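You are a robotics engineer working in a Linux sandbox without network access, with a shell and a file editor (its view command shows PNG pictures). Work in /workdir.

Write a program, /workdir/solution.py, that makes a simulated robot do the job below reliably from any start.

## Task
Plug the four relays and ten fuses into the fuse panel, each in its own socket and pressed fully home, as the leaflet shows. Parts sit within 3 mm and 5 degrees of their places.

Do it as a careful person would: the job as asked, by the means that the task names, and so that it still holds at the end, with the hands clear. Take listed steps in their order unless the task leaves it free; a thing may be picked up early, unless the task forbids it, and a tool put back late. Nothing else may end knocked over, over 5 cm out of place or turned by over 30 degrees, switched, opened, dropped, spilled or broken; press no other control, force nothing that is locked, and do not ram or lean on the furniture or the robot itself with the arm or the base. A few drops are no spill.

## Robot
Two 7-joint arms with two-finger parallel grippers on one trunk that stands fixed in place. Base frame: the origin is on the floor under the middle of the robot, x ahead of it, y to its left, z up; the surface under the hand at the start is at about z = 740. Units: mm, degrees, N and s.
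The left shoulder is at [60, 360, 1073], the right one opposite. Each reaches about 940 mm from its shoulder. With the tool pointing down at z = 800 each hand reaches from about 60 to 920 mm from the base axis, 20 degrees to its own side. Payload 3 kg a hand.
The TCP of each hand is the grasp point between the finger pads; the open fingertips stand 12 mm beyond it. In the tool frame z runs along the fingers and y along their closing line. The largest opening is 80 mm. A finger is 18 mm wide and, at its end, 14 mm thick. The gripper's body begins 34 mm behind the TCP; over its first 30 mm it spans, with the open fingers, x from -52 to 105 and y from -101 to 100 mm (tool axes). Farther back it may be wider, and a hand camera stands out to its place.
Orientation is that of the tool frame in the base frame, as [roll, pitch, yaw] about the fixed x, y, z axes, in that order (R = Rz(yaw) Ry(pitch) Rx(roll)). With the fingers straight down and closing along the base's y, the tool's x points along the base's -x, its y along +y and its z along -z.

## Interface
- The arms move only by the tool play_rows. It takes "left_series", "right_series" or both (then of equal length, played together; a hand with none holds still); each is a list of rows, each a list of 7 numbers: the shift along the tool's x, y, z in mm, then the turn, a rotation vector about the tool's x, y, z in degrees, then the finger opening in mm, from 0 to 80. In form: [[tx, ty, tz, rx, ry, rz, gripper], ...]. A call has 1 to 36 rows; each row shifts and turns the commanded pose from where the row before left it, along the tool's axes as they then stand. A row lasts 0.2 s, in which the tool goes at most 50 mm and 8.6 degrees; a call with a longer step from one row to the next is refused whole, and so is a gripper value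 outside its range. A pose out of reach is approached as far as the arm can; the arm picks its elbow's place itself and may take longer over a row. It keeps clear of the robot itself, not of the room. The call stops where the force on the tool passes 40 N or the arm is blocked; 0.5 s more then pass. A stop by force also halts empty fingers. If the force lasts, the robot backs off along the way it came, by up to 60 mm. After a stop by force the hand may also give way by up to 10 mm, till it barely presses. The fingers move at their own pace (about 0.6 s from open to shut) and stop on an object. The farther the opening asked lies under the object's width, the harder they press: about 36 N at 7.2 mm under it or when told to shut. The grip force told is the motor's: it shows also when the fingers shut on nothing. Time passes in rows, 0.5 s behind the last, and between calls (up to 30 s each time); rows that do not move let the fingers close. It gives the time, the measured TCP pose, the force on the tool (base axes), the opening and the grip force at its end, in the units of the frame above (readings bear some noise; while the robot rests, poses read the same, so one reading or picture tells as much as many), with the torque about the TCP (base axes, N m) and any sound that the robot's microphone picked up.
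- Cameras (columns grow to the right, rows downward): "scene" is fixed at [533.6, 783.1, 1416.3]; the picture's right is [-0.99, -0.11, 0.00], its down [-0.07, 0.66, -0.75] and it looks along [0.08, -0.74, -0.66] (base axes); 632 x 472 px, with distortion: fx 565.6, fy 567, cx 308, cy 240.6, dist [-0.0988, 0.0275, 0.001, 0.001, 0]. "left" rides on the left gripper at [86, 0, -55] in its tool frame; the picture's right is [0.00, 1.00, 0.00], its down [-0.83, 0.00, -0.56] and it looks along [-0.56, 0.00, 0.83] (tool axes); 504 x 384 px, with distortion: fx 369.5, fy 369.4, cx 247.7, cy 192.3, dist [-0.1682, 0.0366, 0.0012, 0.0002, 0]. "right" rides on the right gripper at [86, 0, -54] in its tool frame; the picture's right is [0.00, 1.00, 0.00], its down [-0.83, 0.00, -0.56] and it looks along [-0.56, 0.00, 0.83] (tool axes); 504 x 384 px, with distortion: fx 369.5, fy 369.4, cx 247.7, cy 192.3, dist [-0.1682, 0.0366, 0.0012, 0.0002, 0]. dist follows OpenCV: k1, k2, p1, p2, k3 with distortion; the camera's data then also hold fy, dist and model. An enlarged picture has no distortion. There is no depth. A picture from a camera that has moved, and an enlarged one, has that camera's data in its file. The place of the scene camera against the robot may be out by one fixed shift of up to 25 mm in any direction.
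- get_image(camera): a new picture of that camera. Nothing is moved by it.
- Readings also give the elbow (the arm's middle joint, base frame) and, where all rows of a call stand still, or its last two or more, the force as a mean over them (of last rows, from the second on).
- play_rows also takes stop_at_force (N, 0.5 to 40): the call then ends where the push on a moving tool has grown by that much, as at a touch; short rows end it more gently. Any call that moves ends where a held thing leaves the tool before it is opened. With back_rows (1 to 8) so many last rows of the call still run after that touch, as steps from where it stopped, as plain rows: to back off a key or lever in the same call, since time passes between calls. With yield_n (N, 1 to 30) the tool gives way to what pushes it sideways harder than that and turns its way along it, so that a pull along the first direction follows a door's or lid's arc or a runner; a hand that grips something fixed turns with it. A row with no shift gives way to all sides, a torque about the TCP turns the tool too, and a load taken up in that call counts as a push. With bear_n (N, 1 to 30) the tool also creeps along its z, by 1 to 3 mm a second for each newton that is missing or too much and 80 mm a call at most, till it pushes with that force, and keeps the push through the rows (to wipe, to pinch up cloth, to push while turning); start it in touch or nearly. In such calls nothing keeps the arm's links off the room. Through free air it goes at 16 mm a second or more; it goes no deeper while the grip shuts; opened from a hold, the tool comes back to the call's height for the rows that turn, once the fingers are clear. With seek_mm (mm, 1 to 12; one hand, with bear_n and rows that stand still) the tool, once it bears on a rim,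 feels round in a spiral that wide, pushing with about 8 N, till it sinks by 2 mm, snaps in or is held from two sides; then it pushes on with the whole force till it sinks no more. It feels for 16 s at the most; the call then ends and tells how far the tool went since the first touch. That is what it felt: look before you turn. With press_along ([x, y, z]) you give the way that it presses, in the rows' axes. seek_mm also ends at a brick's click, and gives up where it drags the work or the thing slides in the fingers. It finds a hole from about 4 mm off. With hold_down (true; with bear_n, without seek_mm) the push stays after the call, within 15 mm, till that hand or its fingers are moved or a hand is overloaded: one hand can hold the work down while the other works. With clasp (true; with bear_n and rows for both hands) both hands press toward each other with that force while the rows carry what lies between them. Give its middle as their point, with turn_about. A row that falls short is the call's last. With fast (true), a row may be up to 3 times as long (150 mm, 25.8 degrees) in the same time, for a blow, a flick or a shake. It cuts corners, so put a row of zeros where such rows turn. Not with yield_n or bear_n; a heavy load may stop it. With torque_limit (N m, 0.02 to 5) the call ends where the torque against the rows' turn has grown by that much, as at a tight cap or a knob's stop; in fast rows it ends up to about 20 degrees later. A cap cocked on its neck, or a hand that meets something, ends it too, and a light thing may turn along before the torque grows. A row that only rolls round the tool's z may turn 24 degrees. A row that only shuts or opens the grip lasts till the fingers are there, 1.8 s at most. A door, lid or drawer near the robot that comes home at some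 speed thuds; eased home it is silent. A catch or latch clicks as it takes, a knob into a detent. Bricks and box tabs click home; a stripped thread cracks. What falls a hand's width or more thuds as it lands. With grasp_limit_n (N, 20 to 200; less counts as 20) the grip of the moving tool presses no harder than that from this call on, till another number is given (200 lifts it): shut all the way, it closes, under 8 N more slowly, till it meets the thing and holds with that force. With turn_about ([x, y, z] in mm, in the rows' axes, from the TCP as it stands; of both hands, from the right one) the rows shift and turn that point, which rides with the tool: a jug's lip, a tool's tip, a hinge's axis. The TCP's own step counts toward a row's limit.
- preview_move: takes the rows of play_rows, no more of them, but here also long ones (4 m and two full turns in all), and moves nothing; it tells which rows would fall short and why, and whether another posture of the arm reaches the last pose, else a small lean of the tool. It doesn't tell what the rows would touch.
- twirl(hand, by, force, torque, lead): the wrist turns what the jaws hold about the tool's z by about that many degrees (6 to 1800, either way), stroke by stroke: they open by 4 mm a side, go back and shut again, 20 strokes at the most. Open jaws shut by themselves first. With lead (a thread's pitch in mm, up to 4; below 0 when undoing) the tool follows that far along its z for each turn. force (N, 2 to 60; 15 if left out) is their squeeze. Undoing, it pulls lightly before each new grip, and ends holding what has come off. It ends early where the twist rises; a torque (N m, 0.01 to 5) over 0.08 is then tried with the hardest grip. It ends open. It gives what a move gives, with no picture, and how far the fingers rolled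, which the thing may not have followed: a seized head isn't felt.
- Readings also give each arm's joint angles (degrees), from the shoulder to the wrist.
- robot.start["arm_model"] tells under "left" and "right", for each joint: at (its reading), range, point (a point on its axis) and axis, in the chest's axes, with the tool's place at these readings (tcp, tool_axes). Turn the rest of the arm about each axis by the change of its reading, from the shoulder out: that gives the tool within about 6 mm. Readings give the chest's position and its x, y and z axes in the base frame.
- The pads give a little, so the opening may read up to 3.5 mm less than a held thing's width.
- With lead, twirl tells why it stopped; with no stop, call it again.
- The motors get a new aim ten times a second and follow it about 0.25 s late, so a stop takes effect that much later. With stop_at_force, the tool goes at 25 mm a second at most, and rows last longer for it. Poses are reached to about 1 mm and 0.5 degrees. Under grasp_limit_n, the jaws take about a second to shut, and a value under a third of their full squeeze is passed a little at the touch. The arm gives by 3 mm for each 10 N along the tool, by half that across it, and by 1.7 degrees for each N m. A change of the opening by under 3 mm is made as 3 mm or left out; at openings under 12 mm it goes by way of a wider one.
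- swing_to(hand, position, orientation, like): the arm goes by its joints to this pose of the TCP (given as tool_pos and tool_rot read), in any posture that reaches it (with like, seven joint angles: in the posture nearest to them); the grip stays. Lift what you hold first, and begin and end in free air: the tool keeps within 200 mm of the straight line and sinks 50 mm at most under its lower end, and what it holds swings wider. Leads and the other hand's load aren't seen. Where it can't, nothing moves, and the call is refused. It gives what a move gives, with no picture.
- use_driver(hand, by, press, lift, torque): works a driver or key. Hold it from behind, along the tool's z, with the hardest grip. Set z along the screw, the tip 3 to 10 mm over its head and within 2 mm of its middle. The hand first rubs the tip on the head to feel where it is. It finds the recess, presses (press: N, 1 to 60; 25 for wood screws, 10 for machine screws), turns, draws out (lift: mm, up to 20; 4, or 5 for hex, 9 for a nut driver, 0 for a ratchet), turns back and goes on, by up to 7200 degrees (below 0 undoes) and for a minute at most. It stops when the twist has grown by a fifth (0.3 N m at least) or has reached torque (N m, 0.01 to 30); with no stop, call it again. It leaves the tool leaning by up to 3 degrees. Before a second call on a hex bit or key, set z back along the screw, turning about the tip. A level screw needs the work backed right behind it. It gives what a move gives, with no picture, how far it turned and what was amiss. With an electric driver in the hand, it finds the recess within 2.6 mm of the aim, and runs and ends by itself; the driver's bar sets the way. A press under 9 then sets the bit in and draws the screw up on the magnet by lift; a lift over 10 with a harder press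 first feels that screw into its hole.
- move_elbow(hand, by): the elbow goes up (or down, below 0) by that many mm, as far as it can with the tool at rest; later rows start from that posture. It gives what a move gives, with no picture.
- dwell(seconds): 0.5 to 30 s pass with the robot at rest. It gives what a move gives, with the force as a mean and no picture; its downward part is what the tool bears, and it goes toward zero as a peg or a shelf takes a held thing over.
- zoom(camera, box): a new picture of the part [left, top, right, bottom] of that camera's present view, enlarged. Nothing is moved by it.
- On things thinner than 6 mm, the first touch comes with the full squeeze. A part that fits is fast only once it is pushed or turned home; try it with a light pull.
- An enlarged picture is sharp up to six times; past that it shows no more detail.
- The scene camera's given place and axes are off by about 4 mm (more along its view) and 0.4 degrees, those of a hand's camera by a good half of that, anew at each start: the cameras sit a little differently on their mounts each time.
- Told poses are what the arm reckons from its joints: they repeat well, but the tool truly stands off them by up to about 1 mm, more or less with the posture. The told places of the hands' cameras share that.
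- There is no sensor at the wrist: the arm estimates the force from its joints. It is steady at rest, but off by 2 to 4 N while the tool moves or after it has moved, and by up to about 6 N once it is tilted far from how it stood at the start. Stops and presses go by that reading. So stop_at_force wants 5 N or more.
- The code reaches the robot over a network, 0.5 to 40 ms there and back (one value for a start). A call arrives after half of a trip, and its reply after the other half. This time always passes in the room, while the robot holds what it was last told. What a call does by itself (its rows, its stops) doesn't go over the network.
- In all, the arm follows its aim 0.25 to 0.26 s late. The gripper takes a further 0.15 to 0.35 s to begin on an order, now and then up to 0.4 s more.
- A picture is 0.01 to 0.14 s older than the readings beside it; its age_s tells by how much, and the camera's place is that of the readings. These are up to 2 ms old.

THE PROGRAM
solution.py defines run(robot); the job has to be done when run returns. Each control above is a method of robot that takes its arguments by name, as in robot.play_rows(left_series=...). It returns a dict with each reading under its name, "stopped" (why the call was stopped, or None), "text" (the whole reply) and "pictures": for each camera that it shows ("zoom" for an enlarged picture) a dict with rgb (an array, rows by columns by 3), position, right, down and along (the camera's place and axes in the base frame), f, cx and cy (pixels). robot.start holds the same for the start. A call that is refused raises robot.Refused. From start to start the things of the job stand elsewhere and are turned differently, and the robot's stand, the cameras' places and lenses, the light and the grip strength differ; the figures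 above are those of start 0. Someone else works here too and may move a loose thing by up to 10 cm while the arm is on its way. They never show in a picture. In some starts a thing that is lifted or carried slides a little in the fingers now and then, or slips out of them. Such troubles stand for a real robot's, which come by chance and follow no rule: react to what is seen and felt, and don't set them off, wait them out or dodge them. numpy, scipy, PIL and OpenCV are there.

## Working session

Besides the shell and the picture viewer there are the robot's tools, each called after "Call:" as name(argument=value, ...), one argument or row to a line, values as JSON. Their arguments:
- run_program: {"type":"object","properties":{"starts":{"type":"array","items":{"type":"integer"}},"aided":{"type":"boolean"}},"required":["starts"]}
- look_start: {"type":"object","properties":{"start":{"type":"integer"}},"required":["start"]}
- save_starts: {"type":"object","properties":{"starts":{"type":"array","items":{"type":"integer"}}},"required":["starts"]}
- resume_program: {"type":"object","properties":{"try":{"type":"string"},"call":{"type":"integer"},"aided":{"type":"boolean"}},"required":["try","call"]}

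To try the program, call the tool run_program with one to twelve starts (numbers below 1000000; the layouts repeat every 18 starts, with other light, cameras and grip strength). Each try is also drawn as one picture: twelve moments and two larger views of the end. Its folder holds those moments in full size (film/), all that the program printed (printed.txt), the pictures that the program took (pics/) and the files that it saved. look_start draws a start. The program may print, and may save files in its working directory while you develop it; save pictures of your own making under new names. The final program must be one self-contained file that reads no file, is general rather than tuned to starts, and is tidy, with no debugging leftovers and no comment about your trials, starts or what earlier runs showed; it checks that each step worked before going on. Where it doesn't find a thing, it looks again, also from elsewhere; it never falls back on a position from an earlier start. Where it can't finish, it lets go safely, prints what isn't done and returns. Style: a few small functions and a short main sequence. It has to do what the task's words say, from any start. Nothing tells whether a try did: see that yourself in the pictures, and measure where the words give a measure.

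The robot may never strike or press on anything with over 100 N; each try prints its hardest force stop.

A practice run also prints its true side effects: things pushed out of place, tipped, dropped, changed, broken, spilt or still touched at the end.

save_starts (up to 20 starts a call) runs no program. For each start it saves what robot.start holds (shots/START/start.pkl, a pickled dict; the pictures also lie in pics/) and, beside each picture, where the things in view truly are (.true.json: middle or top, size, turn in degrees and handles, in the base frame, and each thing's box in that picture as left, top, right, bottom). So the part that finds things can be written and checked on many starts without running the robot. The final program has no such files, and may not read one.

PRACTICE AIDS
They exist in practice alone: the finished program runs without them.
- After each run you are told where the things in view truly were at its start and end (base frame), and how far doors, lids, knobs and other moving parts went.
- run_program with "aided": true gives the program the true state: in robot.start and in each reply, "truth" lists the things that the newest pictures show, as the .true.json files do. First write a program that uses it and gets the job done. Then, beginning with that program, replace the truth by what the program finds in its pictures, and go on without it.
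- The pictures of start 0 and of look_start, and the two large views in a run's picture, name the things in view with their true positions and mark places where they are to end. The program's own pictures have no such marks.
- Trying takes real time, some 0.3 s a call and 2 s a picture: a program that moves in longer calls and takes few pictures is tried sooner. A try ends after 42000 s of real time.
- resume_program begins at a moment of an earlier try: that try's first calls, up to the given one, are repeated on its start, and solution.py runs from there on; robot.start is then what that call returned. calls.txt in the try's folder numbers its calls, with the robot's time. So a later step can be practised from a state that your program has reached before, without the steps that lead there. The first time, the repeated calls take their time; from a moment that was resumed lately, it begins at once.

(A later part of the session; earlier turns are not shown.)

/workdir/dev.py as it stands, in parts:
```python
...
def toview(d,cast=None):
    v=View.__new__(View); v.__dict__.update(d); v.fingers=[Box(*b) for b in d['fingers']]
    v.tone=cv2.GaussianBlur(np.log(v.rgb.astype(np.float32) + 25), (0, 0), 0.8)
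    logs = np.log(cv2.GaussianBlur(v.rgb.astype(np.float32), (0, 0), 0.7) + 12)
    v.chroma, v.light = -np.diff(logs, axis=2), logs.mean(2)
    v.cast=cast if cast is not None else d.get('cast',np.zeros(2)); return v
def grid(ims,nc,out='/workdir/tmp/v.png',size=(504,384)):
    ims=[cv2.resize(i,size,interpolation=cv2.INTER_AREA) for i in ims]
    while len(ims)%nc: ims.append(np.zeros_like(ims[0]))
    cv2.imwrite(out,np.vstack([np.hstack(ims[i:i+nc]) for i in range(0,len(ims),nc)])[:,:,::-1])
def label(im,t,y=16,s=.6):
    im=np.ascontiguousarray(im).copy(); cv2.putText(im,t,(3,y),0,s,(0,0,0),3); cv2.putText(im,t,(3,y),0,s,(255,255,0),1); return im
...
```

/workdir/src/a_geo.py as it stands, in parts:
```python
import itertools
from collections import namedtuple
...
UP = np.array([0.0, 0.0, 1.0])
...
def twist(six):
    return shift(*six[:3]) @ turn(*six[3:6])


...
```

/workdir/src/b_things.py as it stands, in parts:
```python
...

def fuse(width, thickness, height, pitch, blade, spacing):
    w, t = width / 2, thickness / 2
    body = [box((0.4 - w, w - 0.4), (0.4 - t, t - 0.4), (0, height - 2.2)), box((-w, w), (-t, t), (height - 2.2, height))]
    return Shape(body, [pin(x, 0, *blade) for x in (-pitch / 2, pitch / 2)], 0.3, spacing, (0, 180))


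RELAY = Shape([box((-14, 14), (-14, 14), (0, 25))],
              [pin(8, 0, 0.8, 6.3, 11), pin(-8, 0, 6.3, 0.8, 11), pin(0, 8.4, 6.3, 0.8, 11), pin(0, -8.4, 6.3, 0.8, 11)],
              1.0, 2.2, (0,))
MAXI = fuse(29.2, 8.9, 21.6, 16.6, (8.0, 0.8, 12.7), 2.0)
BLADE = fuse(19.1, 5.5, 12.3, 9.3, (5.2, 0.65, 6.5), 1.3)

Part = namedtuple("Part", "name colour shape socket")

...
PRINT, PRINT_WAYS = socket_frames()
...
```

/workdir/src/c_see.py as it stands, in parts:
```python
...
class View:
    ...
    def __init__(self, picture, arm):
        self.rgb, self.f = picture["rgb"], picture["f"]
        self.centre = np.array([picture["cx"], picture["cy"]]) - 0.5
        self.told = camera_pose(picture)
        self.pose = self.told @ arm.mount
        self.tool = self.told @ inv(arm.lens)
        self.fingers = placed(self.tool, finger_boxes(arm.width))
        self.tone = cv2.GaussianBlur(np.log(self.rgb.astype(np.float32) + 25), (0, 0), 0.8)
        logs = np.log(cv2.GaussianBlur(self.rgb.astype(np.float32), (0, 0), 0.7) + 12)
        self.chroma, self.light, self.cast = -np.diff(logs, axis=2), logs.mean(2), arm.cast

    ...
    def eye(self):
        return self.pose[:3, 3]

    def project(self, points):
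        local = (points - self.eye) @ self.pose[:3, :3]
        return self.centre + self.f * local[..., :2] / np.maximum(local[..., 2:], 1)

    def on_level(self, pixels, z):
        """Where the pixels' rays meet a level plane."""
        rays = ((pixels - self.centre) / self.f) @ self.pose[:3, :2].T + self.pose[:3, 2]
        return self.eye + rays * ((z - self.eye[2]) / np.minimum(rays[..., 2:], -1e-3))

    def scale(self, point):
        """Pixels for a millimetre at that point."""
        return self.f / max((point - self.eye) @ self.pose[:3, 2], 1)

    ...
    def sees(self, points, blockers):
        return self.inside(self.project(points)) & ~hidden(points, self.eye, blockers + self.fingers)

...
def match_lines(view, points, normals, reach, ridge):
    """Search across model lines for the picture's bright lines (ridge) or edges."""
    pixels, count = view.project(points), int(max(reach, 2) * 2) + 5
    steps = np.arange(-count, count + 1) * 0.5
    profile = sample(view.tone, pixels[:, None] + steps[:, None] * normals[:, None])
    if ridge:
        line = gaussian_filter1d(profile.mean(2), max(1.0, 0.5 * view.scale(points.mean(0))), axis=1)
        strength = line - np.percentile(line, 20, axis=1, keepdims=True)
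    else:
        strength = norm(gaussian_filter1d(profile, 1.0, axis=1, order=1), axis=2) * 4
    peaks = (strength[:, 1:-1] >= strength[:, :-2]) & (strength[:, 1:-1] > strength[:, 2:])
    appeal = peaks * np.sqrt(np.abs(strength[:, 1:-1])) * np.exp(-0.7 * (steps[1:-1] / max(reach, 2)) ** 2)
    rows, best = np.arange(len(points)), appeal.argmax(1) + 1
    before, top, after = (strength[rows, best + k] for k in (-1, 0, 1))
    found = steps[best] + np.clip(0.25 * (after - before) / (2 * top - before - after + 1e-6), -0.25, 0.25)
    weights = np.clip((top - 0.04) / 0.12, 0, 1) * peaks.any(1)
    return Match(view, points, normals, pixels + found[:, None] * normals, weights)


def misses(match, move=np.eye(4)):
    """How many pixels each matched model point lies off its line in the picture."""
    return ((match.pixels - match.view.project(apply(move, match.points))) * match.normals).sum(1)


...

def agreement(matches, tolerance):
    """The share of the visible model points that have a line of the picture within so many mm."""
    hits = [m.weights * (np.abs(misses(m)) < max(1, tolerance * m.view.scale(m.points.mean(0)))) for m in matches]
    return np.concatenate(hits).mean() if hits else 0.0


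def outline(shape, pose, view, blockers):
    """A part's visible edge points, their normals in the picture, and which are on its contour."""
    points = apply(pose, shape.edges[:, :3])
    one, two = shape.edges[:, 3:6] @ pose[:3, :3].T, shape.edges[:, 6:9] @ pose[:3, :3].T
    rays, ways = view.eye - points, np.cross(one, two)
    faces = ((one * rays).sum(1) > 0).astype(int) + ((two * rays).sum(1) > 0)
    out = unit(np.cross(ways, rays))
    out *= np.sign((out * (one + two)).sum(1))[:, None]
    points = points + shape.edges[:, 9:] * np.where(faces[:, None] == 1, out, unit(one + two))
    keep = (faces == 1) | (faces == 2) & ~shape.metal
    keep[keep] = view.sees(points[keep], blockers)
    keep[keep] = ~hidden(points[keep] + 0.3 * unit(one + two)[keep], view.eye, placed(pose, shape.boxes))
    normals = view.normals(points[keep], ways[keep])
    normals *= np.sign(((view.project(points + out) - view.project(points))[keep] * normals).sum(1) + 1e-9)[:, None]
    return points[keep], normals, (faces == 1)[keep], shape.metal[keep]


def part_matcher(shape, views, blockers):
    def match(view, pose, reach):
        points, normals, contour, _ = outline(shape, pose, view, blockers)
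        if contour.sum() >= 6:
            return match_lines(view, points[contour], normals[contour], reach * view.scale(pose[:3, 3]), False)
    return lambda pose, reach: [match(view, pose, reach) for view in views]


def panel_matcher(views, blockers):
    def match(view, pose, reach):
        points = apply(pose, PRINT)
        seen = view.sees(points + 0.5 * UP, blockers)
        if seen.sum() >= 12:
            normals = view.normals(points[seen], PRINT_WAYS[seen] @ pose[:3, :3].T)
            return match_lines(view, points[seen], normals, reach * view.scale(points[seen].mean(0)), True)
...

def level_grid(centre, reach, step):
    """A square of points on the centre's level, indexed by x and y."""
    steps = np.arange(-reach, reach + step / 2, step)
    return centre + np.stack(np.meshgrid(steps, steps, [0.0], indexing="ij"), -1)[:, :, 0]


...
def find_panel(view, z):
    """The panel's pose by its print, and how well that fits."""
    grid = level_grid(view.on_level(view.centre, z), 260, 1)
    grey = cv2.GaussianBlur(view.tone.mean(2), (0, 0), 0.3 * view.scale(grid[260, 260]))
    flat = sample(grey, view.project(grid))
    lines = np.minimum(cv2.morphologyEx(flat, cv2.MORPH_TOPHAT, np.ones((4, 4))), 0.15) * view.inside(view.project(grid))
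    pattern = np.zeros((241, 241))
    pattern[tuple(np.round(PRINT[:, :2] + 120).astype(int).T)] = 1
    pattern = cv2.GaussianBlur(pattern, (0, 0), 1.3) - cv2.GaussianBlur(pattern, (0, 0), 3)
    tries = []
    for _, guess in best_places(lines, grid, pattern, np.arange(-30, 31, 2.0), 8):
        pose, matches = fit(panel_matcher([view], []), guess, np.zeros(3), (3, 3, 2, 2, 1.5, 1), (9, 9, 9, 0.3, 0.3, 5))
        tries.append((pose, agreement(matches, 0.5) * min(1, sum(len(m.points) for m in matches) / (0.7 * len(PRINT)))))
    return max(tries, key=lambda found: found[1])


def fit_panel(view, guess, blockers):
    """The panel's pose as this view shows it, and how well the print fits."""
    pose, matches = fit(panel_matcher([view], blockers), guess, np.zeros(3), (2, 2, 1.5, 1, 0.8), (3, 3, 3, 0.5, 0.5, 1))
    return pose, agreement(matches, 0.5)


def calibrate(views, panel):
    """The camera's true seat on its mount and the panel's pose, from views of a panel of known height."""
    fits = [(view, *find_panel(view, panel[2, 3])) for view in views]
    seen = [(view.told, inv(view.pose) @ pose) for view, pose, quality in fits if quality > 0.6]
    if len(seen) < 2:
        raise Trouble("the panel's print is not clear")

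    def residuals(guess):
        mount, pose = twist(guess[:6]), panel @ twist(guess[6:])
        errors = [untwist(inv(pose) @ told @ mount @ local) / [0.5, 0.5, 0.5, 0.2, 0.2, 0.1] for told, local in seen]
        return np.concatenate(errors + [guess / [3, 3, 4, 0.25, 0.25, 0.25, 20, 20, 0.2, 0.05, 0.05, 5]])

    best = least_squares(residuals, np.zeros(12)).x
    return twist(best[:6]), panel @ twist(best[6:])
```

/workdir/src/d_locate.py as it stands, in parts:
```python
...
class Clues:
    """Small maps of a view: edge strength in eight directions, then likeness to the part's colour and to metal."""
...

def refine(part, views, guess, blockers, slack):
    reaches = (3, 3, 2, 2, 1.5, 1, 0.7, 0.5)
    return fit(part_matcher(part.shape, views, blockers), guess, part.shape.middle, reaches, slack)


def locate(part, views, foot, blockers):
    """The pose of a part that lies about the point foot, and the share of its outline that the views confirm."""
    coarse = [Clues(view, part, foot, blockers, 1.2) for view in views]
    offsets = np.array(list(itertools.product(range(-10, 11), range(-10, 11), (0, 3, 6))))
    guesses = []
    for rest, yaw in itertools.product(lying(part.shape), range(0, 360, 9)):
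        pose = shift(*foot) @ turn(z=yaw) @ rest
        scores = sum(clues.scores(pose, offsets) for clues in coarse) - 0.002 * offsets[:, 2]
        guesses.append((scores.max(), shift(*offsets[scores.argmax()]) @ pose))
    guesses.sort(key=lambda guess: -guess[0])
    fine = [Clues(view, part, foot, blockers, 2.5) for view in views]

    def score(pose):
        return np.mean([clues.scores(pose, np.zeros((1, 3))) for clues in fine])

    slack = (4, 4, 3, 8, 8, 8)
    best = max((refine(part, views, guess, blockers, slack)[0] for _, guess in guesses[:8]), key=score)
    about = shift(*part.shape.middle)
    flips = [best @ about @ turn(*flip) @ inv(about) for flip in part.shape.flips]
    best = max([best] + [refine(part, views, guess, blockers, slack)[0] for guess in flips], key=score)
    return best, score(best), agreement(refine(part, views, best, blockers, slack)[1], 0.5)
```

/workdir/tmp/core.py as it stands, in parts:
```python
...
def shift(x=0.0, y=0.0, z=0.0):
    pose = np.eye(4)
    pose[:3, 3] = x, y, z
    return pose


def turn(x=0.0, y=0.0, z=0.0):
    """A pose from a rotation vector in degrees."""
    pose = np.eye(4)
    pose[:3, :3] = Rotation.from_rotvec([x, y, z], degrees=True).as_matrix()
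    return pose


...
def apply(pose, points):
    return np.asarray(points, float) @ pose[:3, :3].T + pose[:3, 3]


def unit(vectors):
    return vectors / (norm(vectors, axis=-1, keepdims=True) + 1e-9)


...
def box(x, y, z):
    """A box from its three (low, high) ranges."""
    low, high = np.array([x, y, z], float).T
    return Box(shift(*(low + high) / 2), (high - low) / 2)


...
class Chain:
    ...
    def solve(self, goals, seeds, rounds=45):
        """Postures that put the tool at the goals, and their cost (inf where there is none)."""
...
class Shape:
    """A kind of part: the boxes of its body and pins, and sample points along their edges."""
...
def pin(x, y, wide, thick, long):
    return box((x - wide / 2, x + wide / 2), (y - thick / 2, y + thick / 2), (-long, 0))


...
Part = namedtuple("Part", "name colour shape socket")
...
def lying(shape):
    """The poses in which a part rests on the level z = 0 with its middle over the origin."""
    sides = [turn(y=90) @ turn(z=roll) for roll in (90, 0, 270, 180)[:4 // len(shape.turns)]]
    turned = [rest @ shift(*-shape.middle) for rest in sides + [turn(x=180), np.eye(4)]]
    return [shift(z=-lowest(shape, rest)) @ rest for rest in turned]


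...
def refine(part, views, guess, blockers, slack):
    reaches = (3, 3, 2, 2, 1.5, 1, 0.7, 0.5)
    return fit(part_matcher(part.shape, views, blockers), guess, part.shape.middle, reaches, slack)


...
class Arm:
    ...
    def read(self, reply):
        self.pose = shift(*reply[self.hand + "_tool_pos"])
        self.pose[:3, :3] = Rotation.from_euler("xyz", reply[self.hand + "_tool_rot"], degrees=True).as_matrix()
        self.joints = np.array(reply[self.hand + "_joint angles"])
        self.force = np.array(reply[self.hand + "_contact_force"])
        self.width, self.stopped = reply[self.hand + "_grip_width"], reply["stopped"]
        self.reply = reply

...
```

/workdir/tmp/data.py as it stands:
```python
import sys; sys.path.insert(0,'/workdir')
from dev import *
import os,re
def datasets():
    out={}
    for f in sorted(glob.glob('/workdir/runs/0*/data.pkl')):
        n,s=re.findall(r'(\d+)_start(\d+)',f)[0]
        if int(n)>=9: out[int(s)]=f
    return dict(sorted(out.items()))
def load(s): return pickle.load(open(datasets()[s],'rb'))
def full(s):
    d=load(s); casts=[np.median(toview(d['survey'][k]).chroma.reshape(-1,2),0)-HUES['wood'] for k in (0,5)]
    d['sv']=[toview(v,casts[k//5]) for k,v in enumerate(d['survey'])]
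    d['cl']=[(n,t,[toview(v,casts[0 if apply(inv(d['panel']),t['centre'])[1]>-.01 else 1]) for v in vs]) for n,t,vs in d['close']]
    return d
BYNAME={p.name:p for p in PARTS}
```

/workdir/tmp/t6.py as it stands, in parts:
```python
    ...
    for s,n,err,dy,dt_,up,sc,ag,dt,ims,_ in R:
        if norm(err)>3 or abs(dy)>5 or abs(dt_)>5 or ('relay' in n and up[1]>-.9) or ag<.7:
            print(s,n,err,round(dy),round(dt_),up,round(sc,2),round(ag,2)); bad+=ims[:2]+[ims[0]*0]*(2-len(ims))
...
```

View /workdir/tmp/v.png

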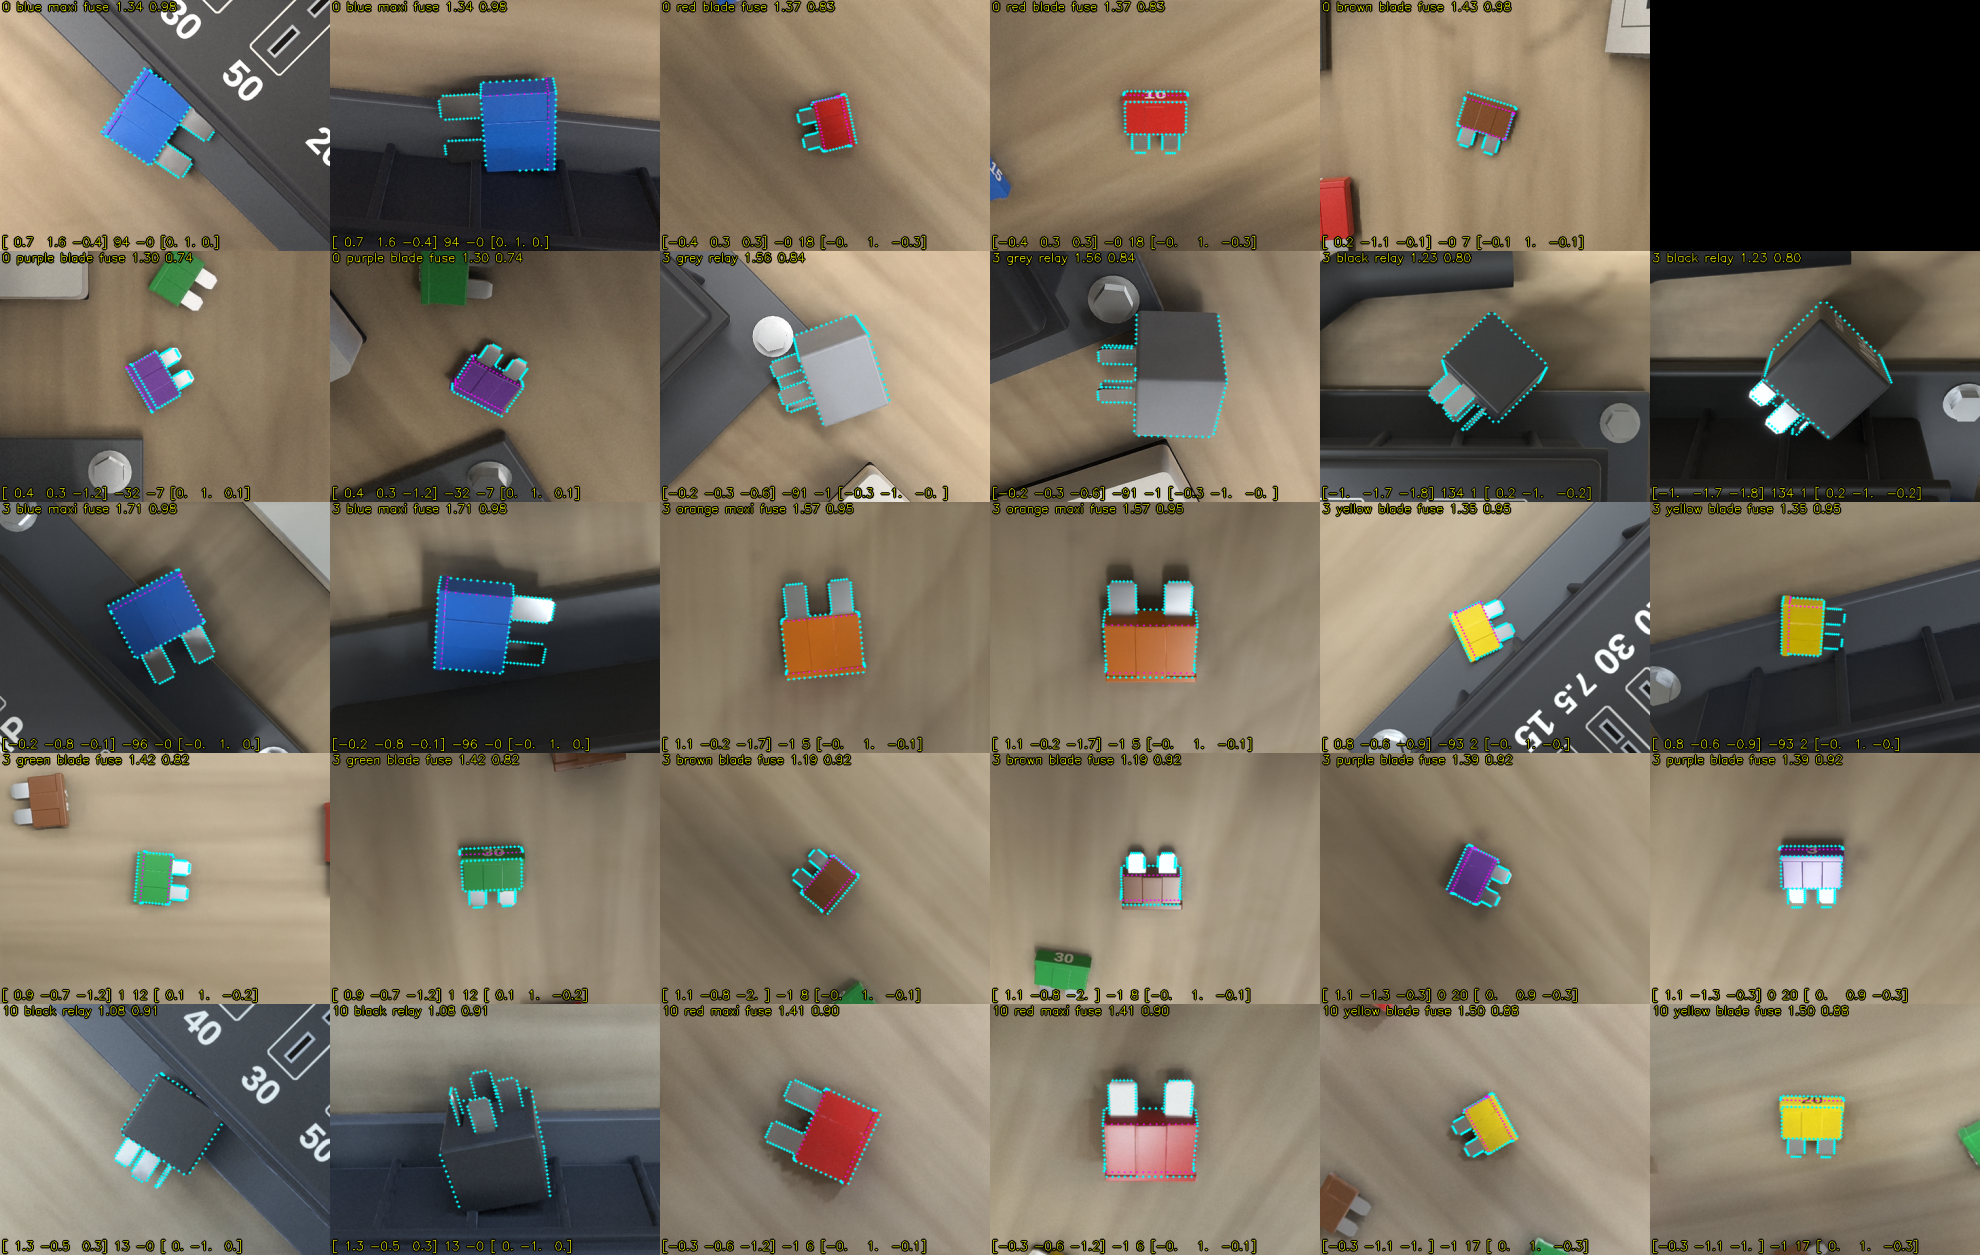

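```bash
cd /workdir && cat > tmp/t7.py <<'E'
import sys; sys.path.insert(0,'/workdir/tmp')
from data import *
acc={}
for s in (0,1,2,5,8,9,12,15,16):
    d=full(s)
    for n,t,vs in d['cl']:
        part=BYNAME[n]; sh=part.shape; c=np.array(t['centre'])
        loc=apply(inv(d['panel']),c)
        if abs(loc[0])<110 and abs(loc[1])<175 or len(vs)<2: continue
        for k,v in enumerate(vs):
            rest=lying(sh)[0] if sh is not RELAY else [r for r in lying(sh) if r[2,1]<-.9][0]
            rest=turn(z=t['yaw']-np.degrees(np.arctan2(-rest[1,2],-rest[0,2])))@rest
            g=rest.copy(); g[:2,3]+=c[:2]-apply(rest,[0,0,(sh.height-sh.pin)/2])[:2]; g[2,3]+=740.2
            pose,m=refine(part,[v],g,[],(3,3,.05,.01,.01,5))
            if agreement(m,.5)<.7: continue
            ray=unit(v.eye-pose[:3,3])@pose[:3,:3]; up=np.sign(pose[2,1])
            kind='top' if abs(ray[1])>.985 else 'head' if ray[2]>.4 else 'pins' if ray[2]<-.4 else None
            if not kind: continue
            R=sh.width/2+4; zs=np.linspace(sh.height+sh.thickness*.8,sh.height+sh.thickness*.8-2*R*1.5,600); xs=np.linspace(-R,R,400)
            pts=np.dstack([xs[None]+0*zs[:,None],np.full((600,400),up*sh.thickness/2),zs[:,None]+0*xs[None]])
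            if sh is not RELAY: pts[...,0]*=up
            im=cv2.remap(v.rgb,v.project(apply(pose,pts)).astype(np.float32),None,cv2.INTER_CUBIC)
            gm=norm(np.array(np.gradient(cv2.GaussianBlur(np.log(im+25.),(0,0),1.5),axis=(0,1))),axis=(0,3))
            acc.setdefault((n.split()[1],kind),[]).append((np.tanh(gm*25),ray,zs,xs,pose,v,sh))
ims=[]
for key in sorted(acc):
    A=acc[key]; g=np.mean([a[0] for a in A],0); zs,xs=A[0][2:4]; print(key,len(A),np.mean([a[1] for a in A],0))
    im=np.uint8(np.dstack([g]*3)*255)
    pose,v,sh=A[0][4:]
    p,nn,c,m=outline(sh,pose,v,[]); up=np.sign(pose[2,1])
    q=apply(inv(pose),p); e=apply(inv(pose),v.eye); q=e+(q-e)*((up*sh.thickness/2-e[1])/(q[:,1:2]-e[1]))
    for (x,_,z) in q: cv2.circle(im,(int(round(np.interp(x,xs,np.arange(400)))),int(round(np.interp(-z,-zs,np.arange(600))))),2,(255,0,0),-1)
    ims.append(label(im,str(key)))
grid(ims,5,size=(400,600))
E
python3 tmp/t7.py
```

```text
('blade', 'head') 16 [-0.    0.82  0.57]
('blade', 'pins') 19 [ 0.01  0.84 -0.54]
('blade', 'top') 36 [-0.  1.  0.]
('maxi', 'head') 14 [0.   0.82 0.58]
('maxi', 'pins') 8 [ 0.    0.84 -0.54]
('maxi', 'top') 24 [-0.    1.    0.02]
('relay', 'head') 18 [-0.   -0.82  0.57]
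('relay', 'pins') 9 [ 0.   -0.86 -0.52]
('relay', 'top') 28 [ 0.01 -1.    0.04]
```

View /workdir/tmp/v.png

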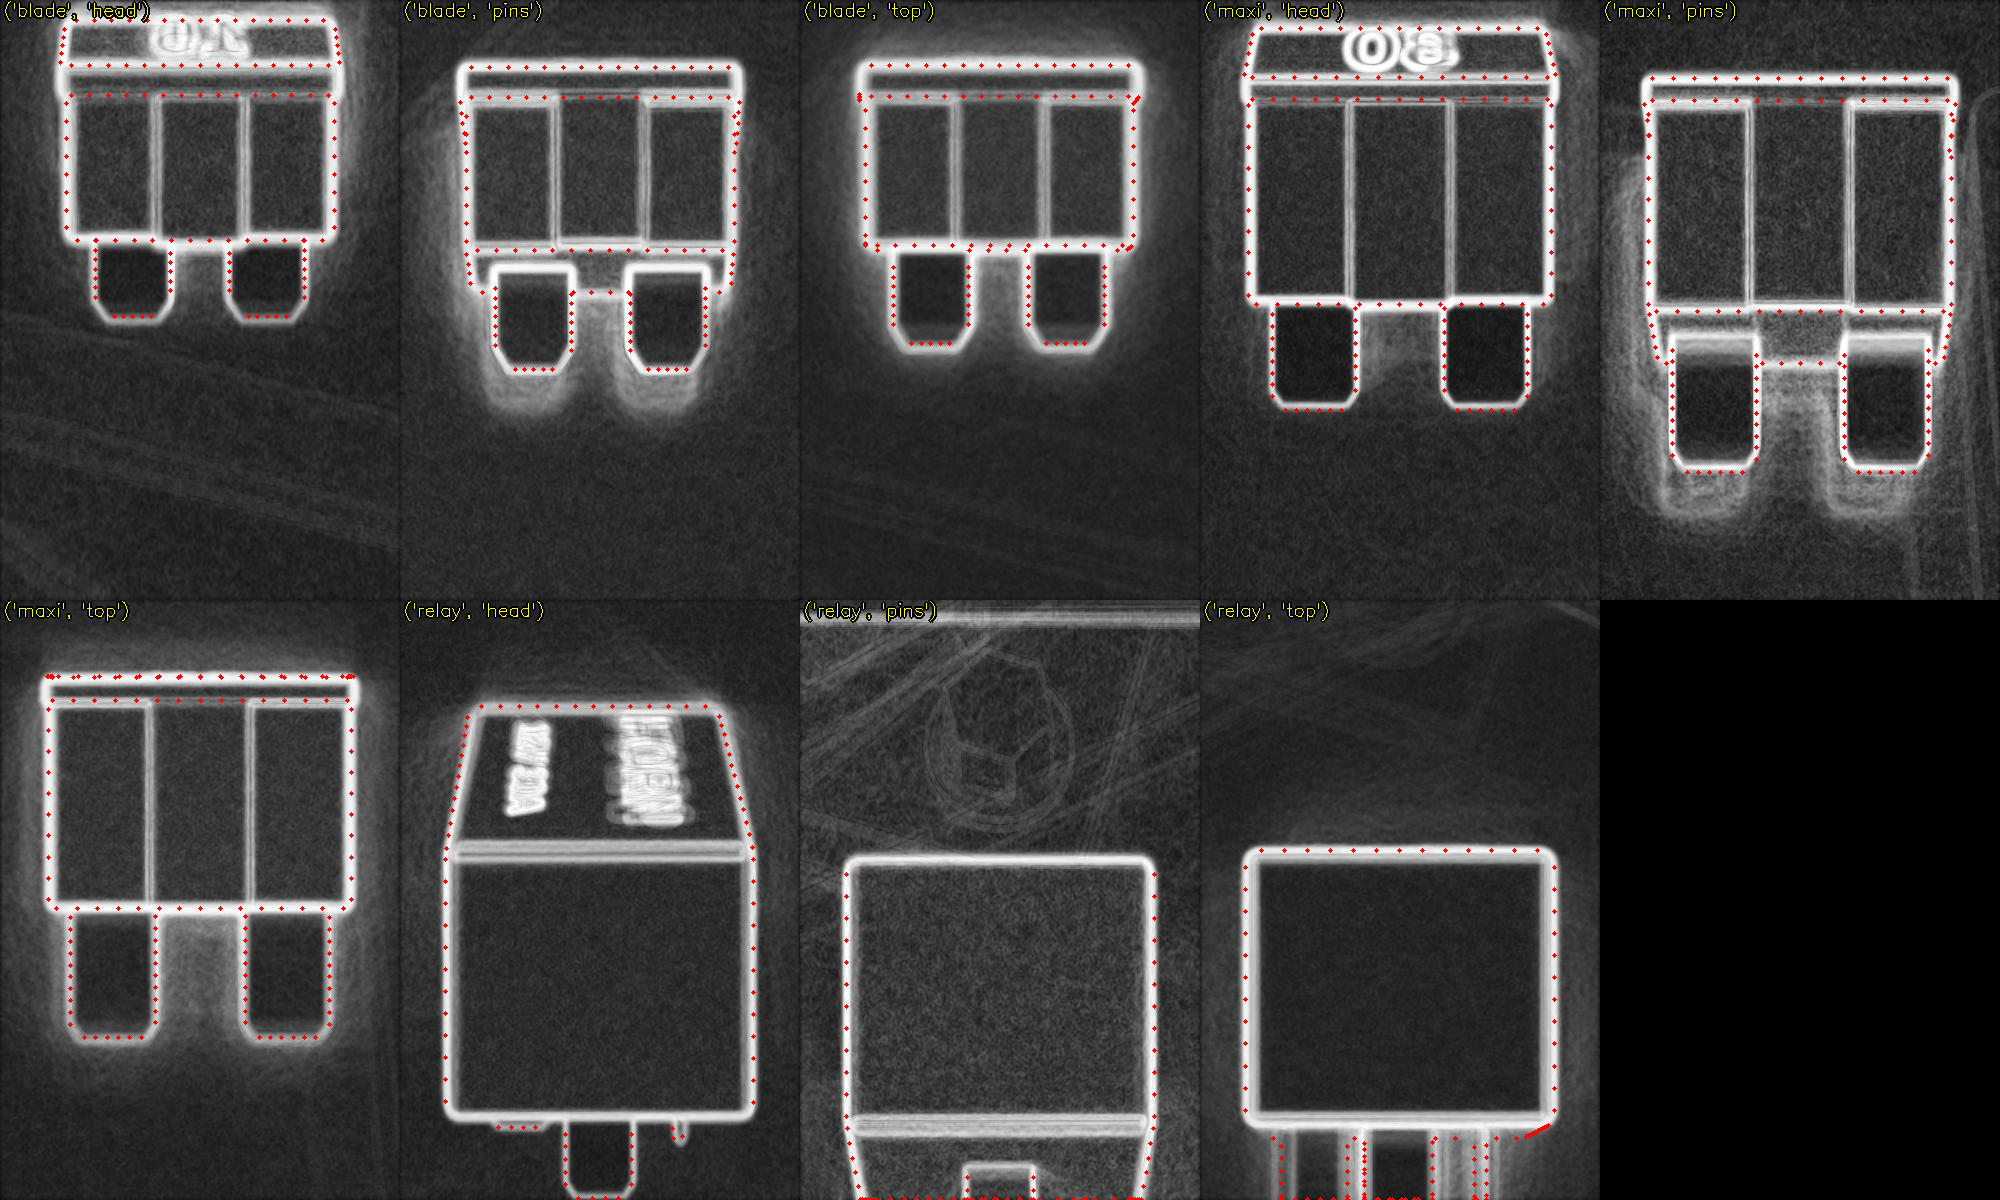

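```bash
cd /workdir && sed -i 's/keep\[keep\] = ~hidden(points\[keep\] + 0.3 \* unit(one + two)\[keep\]/keep[keep] = ~hidden((points + (0.15 + shape.edges[:, 9:] \/ 2) * unit(one + two))[keep]/' src/c_see.py && cat > tmp/t8.py <<'E'
import sys; sys.path.insert(0,'/workdir/tmp')
from data import *
import core
def mk(kind,p):
    if kind=='relay':
        W,H,px,py,pw,pl,nx,r=p
        return Shape([box((-W/2,W/2),(-W/2,W/2),(0,H))],[pin(px,0,.8,pw,pl),pin(-nx,0,pw,.8,pl),pin(0,py,pw,.8,pl),pin(0,-py,pw,.8,pl)],r,2.2,(0,))
    W,T,H,hh,ix,iy,pitch,pw,pl=p; w,t=W/2,T/2
    body=[box((ix-w,w-ix),(iy-t,t-iy),(0,H-hh)),box((-w,w),(-t,t),(H-hh,H))]
    return Shape(body,[pin(x,0,pw,.8 if kind=='maxi' else .65,pl) for x in (-pitch/2,pitch/2)],.3,2. if kind=='maxi' else 1.3,(0,180))
P={'relay':np.array([28,25,8,8.4,6.3,11,8,1.001]),'maxi':np.array([29.2,8.9,21.6,2.2,.4,.4,16.6,8,12.7]),'blade':np.array([19.1,5.5,12.3,2.2,.4,.4,9.3,5.2,6.5])}
def pts(shape,pose,view,idx=None):
    points = apply(pose, shape.edges[:, :3])
    one, two = shape.edges[:, 3:6] @ pose[:3, :3].T, shape.edges[:, 6:9] @ pose[:3, :3].T
    rays, ways = view.eye - points, np.cross(one, two)
    faces = ((one * rays).sum(1) > 0).astype(int) + ((two * rays).sum(1) > 0)
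    out = unit(np.cross(ways, rays)); out *= np.sign((out * (one + two)).sum(1))[:, None]
    return points + shape.edges[:, 9:] * np.where(faces[:, None] == 1, out, unit(one + two))
obs={k:[] for k in P}
for s in range(18):
    d=full(s)
    for n,t,vs in d['cl']:
        part=BYNAME[n]; sh=part.shape; c=np.array(t['centre']); loc=apply(inv(d['panel']),c)
        if abs(loc[0])<110 and abs(loc[1])<175 or len(vs)<2: continue
        for k,v in enumerate(vs):
            rest=lying(sh)[0] if sh is not RELAY else [r for r in lying(sh) if r[2,1]<-.9][0]
            rest=turn(z=t['yaw']-np.degrees(np.arctan2(-rest[1,2],-rest[0,2])))@rest
            g=rest.copy(); g[:2,3]+=c[:2]-apply(rest,[0,0,(sh.height-sh.pin)/2])[:2]; g[2,3]+=740.2
            del v.chroma,v.light; obs[n.split()[1]].append([v,g])
for kind in P:
  for it in range(3):
    sh=mk(kind,P[kind]); part=Part('','',sh,None); H=np.zeros((len(P[kind]),)*2); b=np.zeros(len(P[kind])); rms=[]; pit=[]
    var=[mk(kind,P[kind]+1e-4*e) for e in np.eye(len(P[kind]))]
    assert all(len(x.edges)==len(sh.edges) for x in var)
    for o in obs[kind]:
        v,g=o; pose,m=refine(part,[v],g,[],(3,3,.05,.01,.01,5))
        if agreement(m,.5)<.75: continue
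        m=m[0]; allp=pts(sh,pose,v); idx=norm(allp[None]-m.points[:,None],axis=2).argmin(1); sc=v.scale(pose[:3,3])
        J=np.stack([((v.project(pts(x,pose,v)[idx])-v.project(allp[idx]))*m.normals).sum(1)/1e-4 for x in var],1)/sc
        K=np.stack([((v.project(apply(mv,m.points))-v.project(m.points))*m.normals).sum(1)/1e-3 for mv in (shift(x=1e-3),shift(y=1e-3),shift(*pose[:3,3])@turn(z=1e-3)@shift(*-pose[:3,3]))],1)/sc
        r=misses(m)/sc; w=np.sqrt(m.weights/(1+(r/.2)**2)); J,K,r=J*w[:,None],K*w[:,None],r*w
        Pm=np.eye(len(r))-K@np.linalg.pinv(K); H+=J.T@Pm@J; b+=J.T@Pm@r; rms.append(np.median(np.abs(misses(m)/sc)))
    P[kind]=P[kind]+np.linalg.solve(H+20*np.eye(len(b)),b); print(kind,len(rms),np.mean(rms).round(3),P[kind])
E
python3 tmp/t8.py
```

```text
relay 103 0.084 [27.91 24.92  8.03  8.38  6.41 11.01  8.    1.12]
relay 103 0.063 [27.88 24.91  8.04  8.37  6.43 11.    8.    1.17]
relay 103 0.061 [27.87 24.91  8.04  8.37  6.43 11.    8.    1.21]Traceback (most recent call last):
  File "/workdir/tmp/t8.py", line 34, in <module>
    assert all(len(x.edges)==len(sh.edges) for x in var)
           ~~~^^^^^^^^^^^^^^^^^^^^^^^^^^^^^^^^^^^^^^^^^^
AssertionError
```

```bash
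cd /workdir && sed -i "s/\[29.2,8.9,21.6,2.2,.4,.4,16.6,8,12.7\]/[29.21,8.91,21.63,2.21,.41,.42,16.6,8.03,12.71]/; s/\[19.1,5.5,12.3,2.2,.4,.4,9.3,5.2,6.5\]/[19.11,5.51,12.33,2.21,.41,.42,9.3,5.23,6.51]/; s/^for kind in P:/for kind in ('maxi','blade'):/" tmp/t8.py && python3 tmp/t8.py
```

```text
maxi 87 0.116 [28.97  8.84 21.49  2.21  0.4   0.32 16.51  8.14 12.56]
maxi 87 0.063 [28.89  8.74 21.46  2.23  0.39  0.27 16.49  8.16 12.51]
maxi 87 0.056 [28.85  8.66 21.45  2.26  0.38  0.23 16.49  8.17 12.5 ]
blade 155 0.091 [18.92  5.46 12.37  2.27  0.38  0.39  9.28  5.36  6.73]
blade 155 0.062 [18.86  5.36 12.39  2.32  0.38  0.33  9.28  5.37  6.82]
blade 155 0.061 [18.84  5.27 12.41  2.35  0.37  0.27  9.28  5.37  6.85]
```

```bash
cd /workdir && python3 - <<'E'
s=open('src/c_see.py').read()
s=s.replace("""        strength = norm(gaussian_filter1d(profile, 1.0, axis=1, order=1), axis=2) * 4
""","""        profile = np.exp(profile)
        strength = 4 * norm(gaussian_filter1d(profile / profile.mean(1, keepdims=True), 1.0, axis=1, order=1), axis=2)
""")
s=s.replace("self.tone = cv2.GaussianBlur(np.log(self.rgb.astype(np.float32) + 25), (0, 0), 0.8)","self.tone = np.log(cv2.GaussianBlur(self.rgb.astype(np.float32), (0, 0), 0.8) + 25)")
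open('src/c_see.py','w').write(s)
s=open('dev.py').read()
s=s.replace("v.tone=cv2.GaussianBlur(np.log(v.rgb.astype(np.float32) + 25), (0, 0), 0.8)","v.tone=np.log(cv2.GaussianBlur(v.rgb.astype(np.float32), (0, 0), 0.8) + 25)")
open('dev.py','w').write(s)
E
sed -i "s/^for kind in ('maxi','blade'):/for kind in P:/; s/for it in range(3)/for it in range(2)/" tmp/t8.py && python3 tmp/t8.py
```

```text
relay 103 0.077 [27.9  24.92  8.02  8.38  6.37 11.    8.    1.09]
relay 103 0.055 [27.87 24.9   8.03  8.37  6.39 11.    8.    1.14]
maxi 87 0.11 [28.98  8.87 21.48  2.19  0.42  0.32 16.51  8.1  12.55]
maxi 87 0.052 [28.88  8.78 21.45  2.22  0.4   0.26 16.5   8.11 12.5 ]
blade 154 0.079 [18.93  5.46 12.37  2.27  0.4   0.39  9.29  5.32  6.72]
blade 152 0.054 [18.88  5.37 12.4   2.32  0.4   0.33  9.29  5.32  6.8 ]
```

```bash
cd /workdir && python3 - <<'E'
s=open('src/b_things.py').read()
i=s.index('def fuse('); j=s.index('Part = namedtuple')
s=s[:i]+'''def fuse(width, thickness, height, pitch, blade, spacing):
    w, t, neck = width / 2, thickness / 2, height - 2.3
    body = [box((0.4 - w, w - 0.4), (0.27 - t, t - 0.27), (0, neck)), box((-w, w), (-t, t), (neck, height))]
    return Shape(body, [pin(x, 0, *blade) for x in (-pitch / 2, pitch / 2)], 0.3, spacing, (0, 180))


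RELAY = Shape([box((-13.95, 13.95), (-13.95, 13.95), (0, 24.9))],
              [pin(8, 0, 0.8, 6.4, 11), pin(-8, 0, 6.4, 0.8, 11), pin(0, 8.4, 6.4, 0.8, 11), pin(0, -8.4, 6.4, 0.8, 11)],
              1.15, 2.2, (0,))
MAXI = fuse(28.9, 8.7, 21.45, 16.5, (8.1, 0.8, 12.5), 2.0)
BLADE = fuse(18.9, 5.3, 12.4, 9.3, (5.3, 0.65, 6.8), 1.3)

'''+s[j:]
open('src/b_things.py','w').write(s)

s=open('src/c_see.py').read()
i=s.index('def misses('); j=s.index('def agreement(')
s=s[:i]+'''def misses(match):
    """How many pixels each matched model point lies off its line in the picture."""
    return ((match.pixels - match.view.project(match.points)) * match.normals).sum(1)


def best_step(matches, pivot, slack, gone, tolerance):
    """The twist about the pivot, and each view's nudge, that fit the matches best; slack bounds gone plus step."""
    rows, errors, weights = [], [], []
    for k, m in enumerate(matches):
        if m:
            pull = np.stack([((m.view.project(m.points + 0.01 * e) - m.view.project(m.points)) * m.normals).sum(1)
                             for e in np.eye(3)], 1) / 0.01
            nudge = np.kron(np.eye(len(matches))[k], m.normals * m.view.scale(pivot))
            grain = max(tolerance * m.view.scale(pivot), 0.4)
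            rows.append(np.hstack([pull, np.radians(np.cross(m.points - pivot, pull)), nudge]) / grain)
            errors.append(misses(m) / grain)
            weights.append(m.weights)
    rows, errors, weights = np.vstack(rows), np.concatenate(errors), np.concatenate(weights)
    step, stiffness = np.zeros(len(slack)), 1 / np.square(slack)
    for _ in range(5):
        weighted = rows.T * weights / (1 + (errors - rows @ step) ** 2)
        step = np.linalg.solve(weighted @ rows + np.diag(stiffness), weighted @ errors - stiffness * gone)
    return step


def fit(matcher, views, guess, pivot, reaches, slack):
    """Draw a pose to the views' lines over ever shorter reaches (mm). Several views may disagree a little."""
    slack = np.r_[slack, np.full(2 * len(views), 0.7 if len(views) > 1 else 1e-3)]
    pose, gone = guess, np.zeros(len(slack))
    for reach in reaches + reaches[-1:]:
        here = apply(pose, pivot)
        matches = [matcher(view.nudged(by * view.scale(here)), pose, reach) for view, by in zip(views, gone[6:].reshape(-1, 2))]
        if not any(matches):
            break
        step = best_step(matches, here, slack, gone, reach / 4)
        pose, gone = shift(*here) @ twist(step) @ shift(*-here) @ pose, gone + step
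    return pose, [m for m in matches if m]


'''+s[j:]
i=s.index('def part_matcher('); j=s.index('def level_grid(')
s=s[:i]+'''def fit_part(shape, views, guess, blockers, slack, reaches=(3, 3, 2, 2, 1.5, 1, 0.7, 0.5)):
    """A part's pose by its contour, and the share of the contour that the views confirm."""
    def matcher(view, pose, reach):
        points, normals, contour, _ = outline(shape, pose, view, blockers)
        if contour.sum() >= 6:
            return match_lines(view, points[contour], normals[contour], reach * view.scale(pose[:3, 3]), False)

    pose, matches = fit(matcher, views, guess, shape.middle, reaches, slack)
    return pose, agreement(matches, 0.4)


def fit_panel(view, guess, blockers, slack=(3, 3, 3, 0.3, 0.3, 1), reaches=(2, 2, 1.5, 1, 0.8)):
    """The panel's pose by its print, and how many of the print's points the view confirms."""
    def matcher(view, pose, reach):
        points = apply(pose, PRINT)
        seen = view.sees(points + 0.5 * UP, blockers)
        if seen.sum() >= 12:
            normals = view.normals(points[seen], PRINT_WAYS[seen] @ pose[:3, :3].T)
            return match_lines(view, points[seen], normals, reach * view.scale(points[seen].mean(0)), True)

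    pose, matches = fit(matcher, [view], guess, apply(inv(guess), view.on_level(view.centre, guess[2, 3])), reaches, slack)
    return pose, agreement(matches, 0.5), sum(len(m.points) for m in matches)


'''+s[j:]
i=s.index('def fit_panel(view, guess, blockers):'); j=s.index('def calibrate(')
s=s[:i]+s[j:]
s=s.replace('''        pose, matches = fit(panel_matcher([view], []), guess, np.zeros(3), (3, 3, 2, 2, 1.5, 1), (9, 9, 9, 0.3, 0.3, 5))
        tries.append((pose, agreement(matches, 0.5) * min(1, sum(len(m.points) for m in matches) / (0.7 * len(PRINT)))))''','''        pose, share, count = fit_panel(view, guess, [], (9, 9, 9, 0.3, 0.3, 5), (3, 3, 2, 2, 1.5, 1))
        tries.append((pose, share * min(1, count / (0.7 * len(PRINT)))))''')
s=s.replace('''    def project(self''','''    def nudged(self, pixels):
        other = copy.copy(self)
        other.centre = self.centre + pixels
        return other

    def project(self''')
open('src/c_see.py','w').write(s)
s=open('src/a_geo.py').read()
s=s.replace("import itertools","import copy\nimport itertools")
open('src/a_geo.py','w').write(s)

s=open('src/d_locate.py').read()
i=s.index('def refine(')
s=s[:i]+'''def locate(part, views, foot, blockers):
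    """The pose of a part that lies about the point foot, and how well the views bear it out."""
    shape = part.shape
    coarse = [Clues(view, part, foot, blockers, 1.2) for view in views]
    offsets = np.array(list(itertools.product(range(-10, 11), range(-10, 11), (0, 3, 6))))
    guesses = []
    for rest, yaw in itertools.product(lying(shape), range(0, 360, 9)):
        pose = shift(*foot) @ turn(z=yaw) @ rest
        scores = sum(clues.scores(pose, offsets) for clues in coarse) - 0.002 * offsets[:, 2]
        guesses.append((scores.max(), shift(*offsets[scores.argmax()]) @ pose))
    guesses.sort(key=lambda guess: -guess[0])
    fine = [Clues(view, part, foot, blockers, 2.5) for view in views]
    play = level_grid(np.zeros(3), 1.2, 0.4).reshape(-1, 3)

    def refined(guess):
        pose, share = fit_part(shape, views, guess, blockers, (3, 3, 1.5, 4, 4, 6))
        return np.mean([clues.scores(pose, play).max() for clues in fine]), share, pose

    best = max((refined(guess) for _, guess in guesses[:8]), key=lambda found: found[0])
    about = shift(*shape.middle)
    flipped = [refined(best[2] @ about @ turn(*flip) @ inv(about)) for flip in [(0, 0, 0)] + shape.flips]
    score, share, pose = max([best] + flipped, key=lambda found: found[0])
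    return pose, score, share
'''
open('src/d_locate.py','w').write(s)
s=open('tmp/t6.py').read()
s=s.replace("if norm(err)>3 or abs(dy)>5 or abs(dt_)>5","if norm(err)>3 or abs(dy)>5 and abs(abs(up).max()-1)<.01 and 0 or abs(dt_)>6").replace("or ag<.7:","or ag<.7 or ('relay' not in n and abs(up[1])<.98):")
open('tmp/t6.py','w').write(s)
E
export OMP_NUM_THREADS=1 OPENBLAS_NUM_THREADS=1; time python3 tmp/t6.py 2
```

```text
1 blue maxi fuse [ 2.   -2.73  0.29] 0 1 [-0.    1.   -0.01] 1.84 0.96
1 green blade fuse [ 1.53  0.15 -2.11] 1 10 [-0.    0.99 -0.17] 1.43 0.89
1 blue blade fuse [ 1.13 -1.33 -0.68] 1 16 [ 0.    0.96 -0.28] 1.45 0.89
3 black relay [ 0.65 -1.43 -1.1 ] 135 -1 [ 0.98  0.1  -0.15] 1.27 0.76
3 green blade fuse [ 0.39 -1.15 -0.26] 0 9 [-0.01  0.99 -0.16] 1.5 0.88
3 brown blade fuse [ 0.73 -0.95 -0.39] -1 9 [-0.01  0.99 -0.16] 1.25 0.96
4 brown blade fuse [ 0.17  1.69 -1.07] 0 8 [ 0.    0.99 -0.14] 1.27 0.96
4 purple blade fuse [ 0.99  0.94 -0.95] -1 10 [ 0.01  0.98 -0.18] 1.55 0.83
5 green relay [ 1.84 -0.26 -0.03] 0 0 [ 1. -0. -0.] 1.98 0.86
5 yellow blade fuse [-0.67 -2.09  1.3 ] 129 1 [-0.29  0.92 -0.27] 1.64 0.93
5 purple blade fuse [-0.81  0.24  0.39] 89 2 [-0.32  0.94 -0.04] 1.57 0.96
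6 green maxi fuse [-2.69  3.1  13.27] -15 -90 [0. 0. 1.] 0.0 0.0
7 yellow blade fuse [-0.23 -0.45  0.67] -90 -1 [-1.   -0.02  0.02] 1.59 0.94
7 brown blade fuse [ 0.36 -0.06 -0.09] 0 15 [-0.    0.97 -0.26] 1.41 0.85
8 grey relay [-0.52  0.76 -2.52] 1 6 [ 0.01 -0.99 -0.11] 1.96 0.86
8 yellow blade fuse [-1.97  0.99  0.23] 0 20 [-0.01  0.94 -0.35] 1.55 0.92
9 yellow relay [-1.25  0.81  0.19] 0 0 [ 1.   -0.01 -0.01] 1.91 0.87
9 red maxi fuse [-1.34  0.87  0.03] -85 1 [0.31 0.95 0.01] 1.54 0.99
9 yellow blade fuse [ 0.9   0.22 -0.91] -1 15 [ 0.01  0.97 -0.25] 1.44 0.87
10 brown blade fuse [-0.58 -1.   -1.23] 1 10 [-0.02  0.98 -0.17] 1.36 0.87
10 blue blade fuse [ 2.57 -0.99 -2.31] 176 19 [ 0.   -0.05 -1.  ] 0.92 0.55
11 green maxi fuse [-0.87 -1.14  0.46] -134 2 [ 0.11  0.98 -0.17] 1.77 0.95
11 green blade fuse [-0.51  0.84  1.43] 180 -1 [ 0.01  0.97 -0.26] 1.67 0.96
12 black relay [-0.49  1.34 -0.17] 0 -1 [ 1.   -0.02  0.01] 1.86 0.86
14 blue maxi fuse [ 0.06 -1.45 -1.09] -71 1 [0.19 0.98 0.06] 1.89 1.0
14 orange maxi fuse [-0.92 -1.06  0.11] -93 1 [ 0.4   0.92 -0.03] 1.68 0.98
14 green blade fuse [-1.17 -1.57 -2.47] -1 0 [ 0.02  1.   -0.  ] 1.47 0.99
15 purple blade fuse [ 0.14 -2.15 -0.48] 0 10 [-0.01  0.99 -0.17] 1.51 0.83
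16 yellow blade fuse [ 0.16 -4.81  2.86] 83 -2 [-1.   -0.02  0.04] 1.22 0.67
16 brown blade fuse [-0.67  0.66 -1.07] 0 9 [ 0.01  0.99 -0.16] 1.52 0.83
251 med err [ 0.14 -0.05  0.19] [0.67 0.99 0.46] time 1.5239219019612469 ag [0.69 0.86 0.96] sc [1.13 1.44 1.68]
real	3m21.264s
user	6m27.737s
sys	0m3.883s
```

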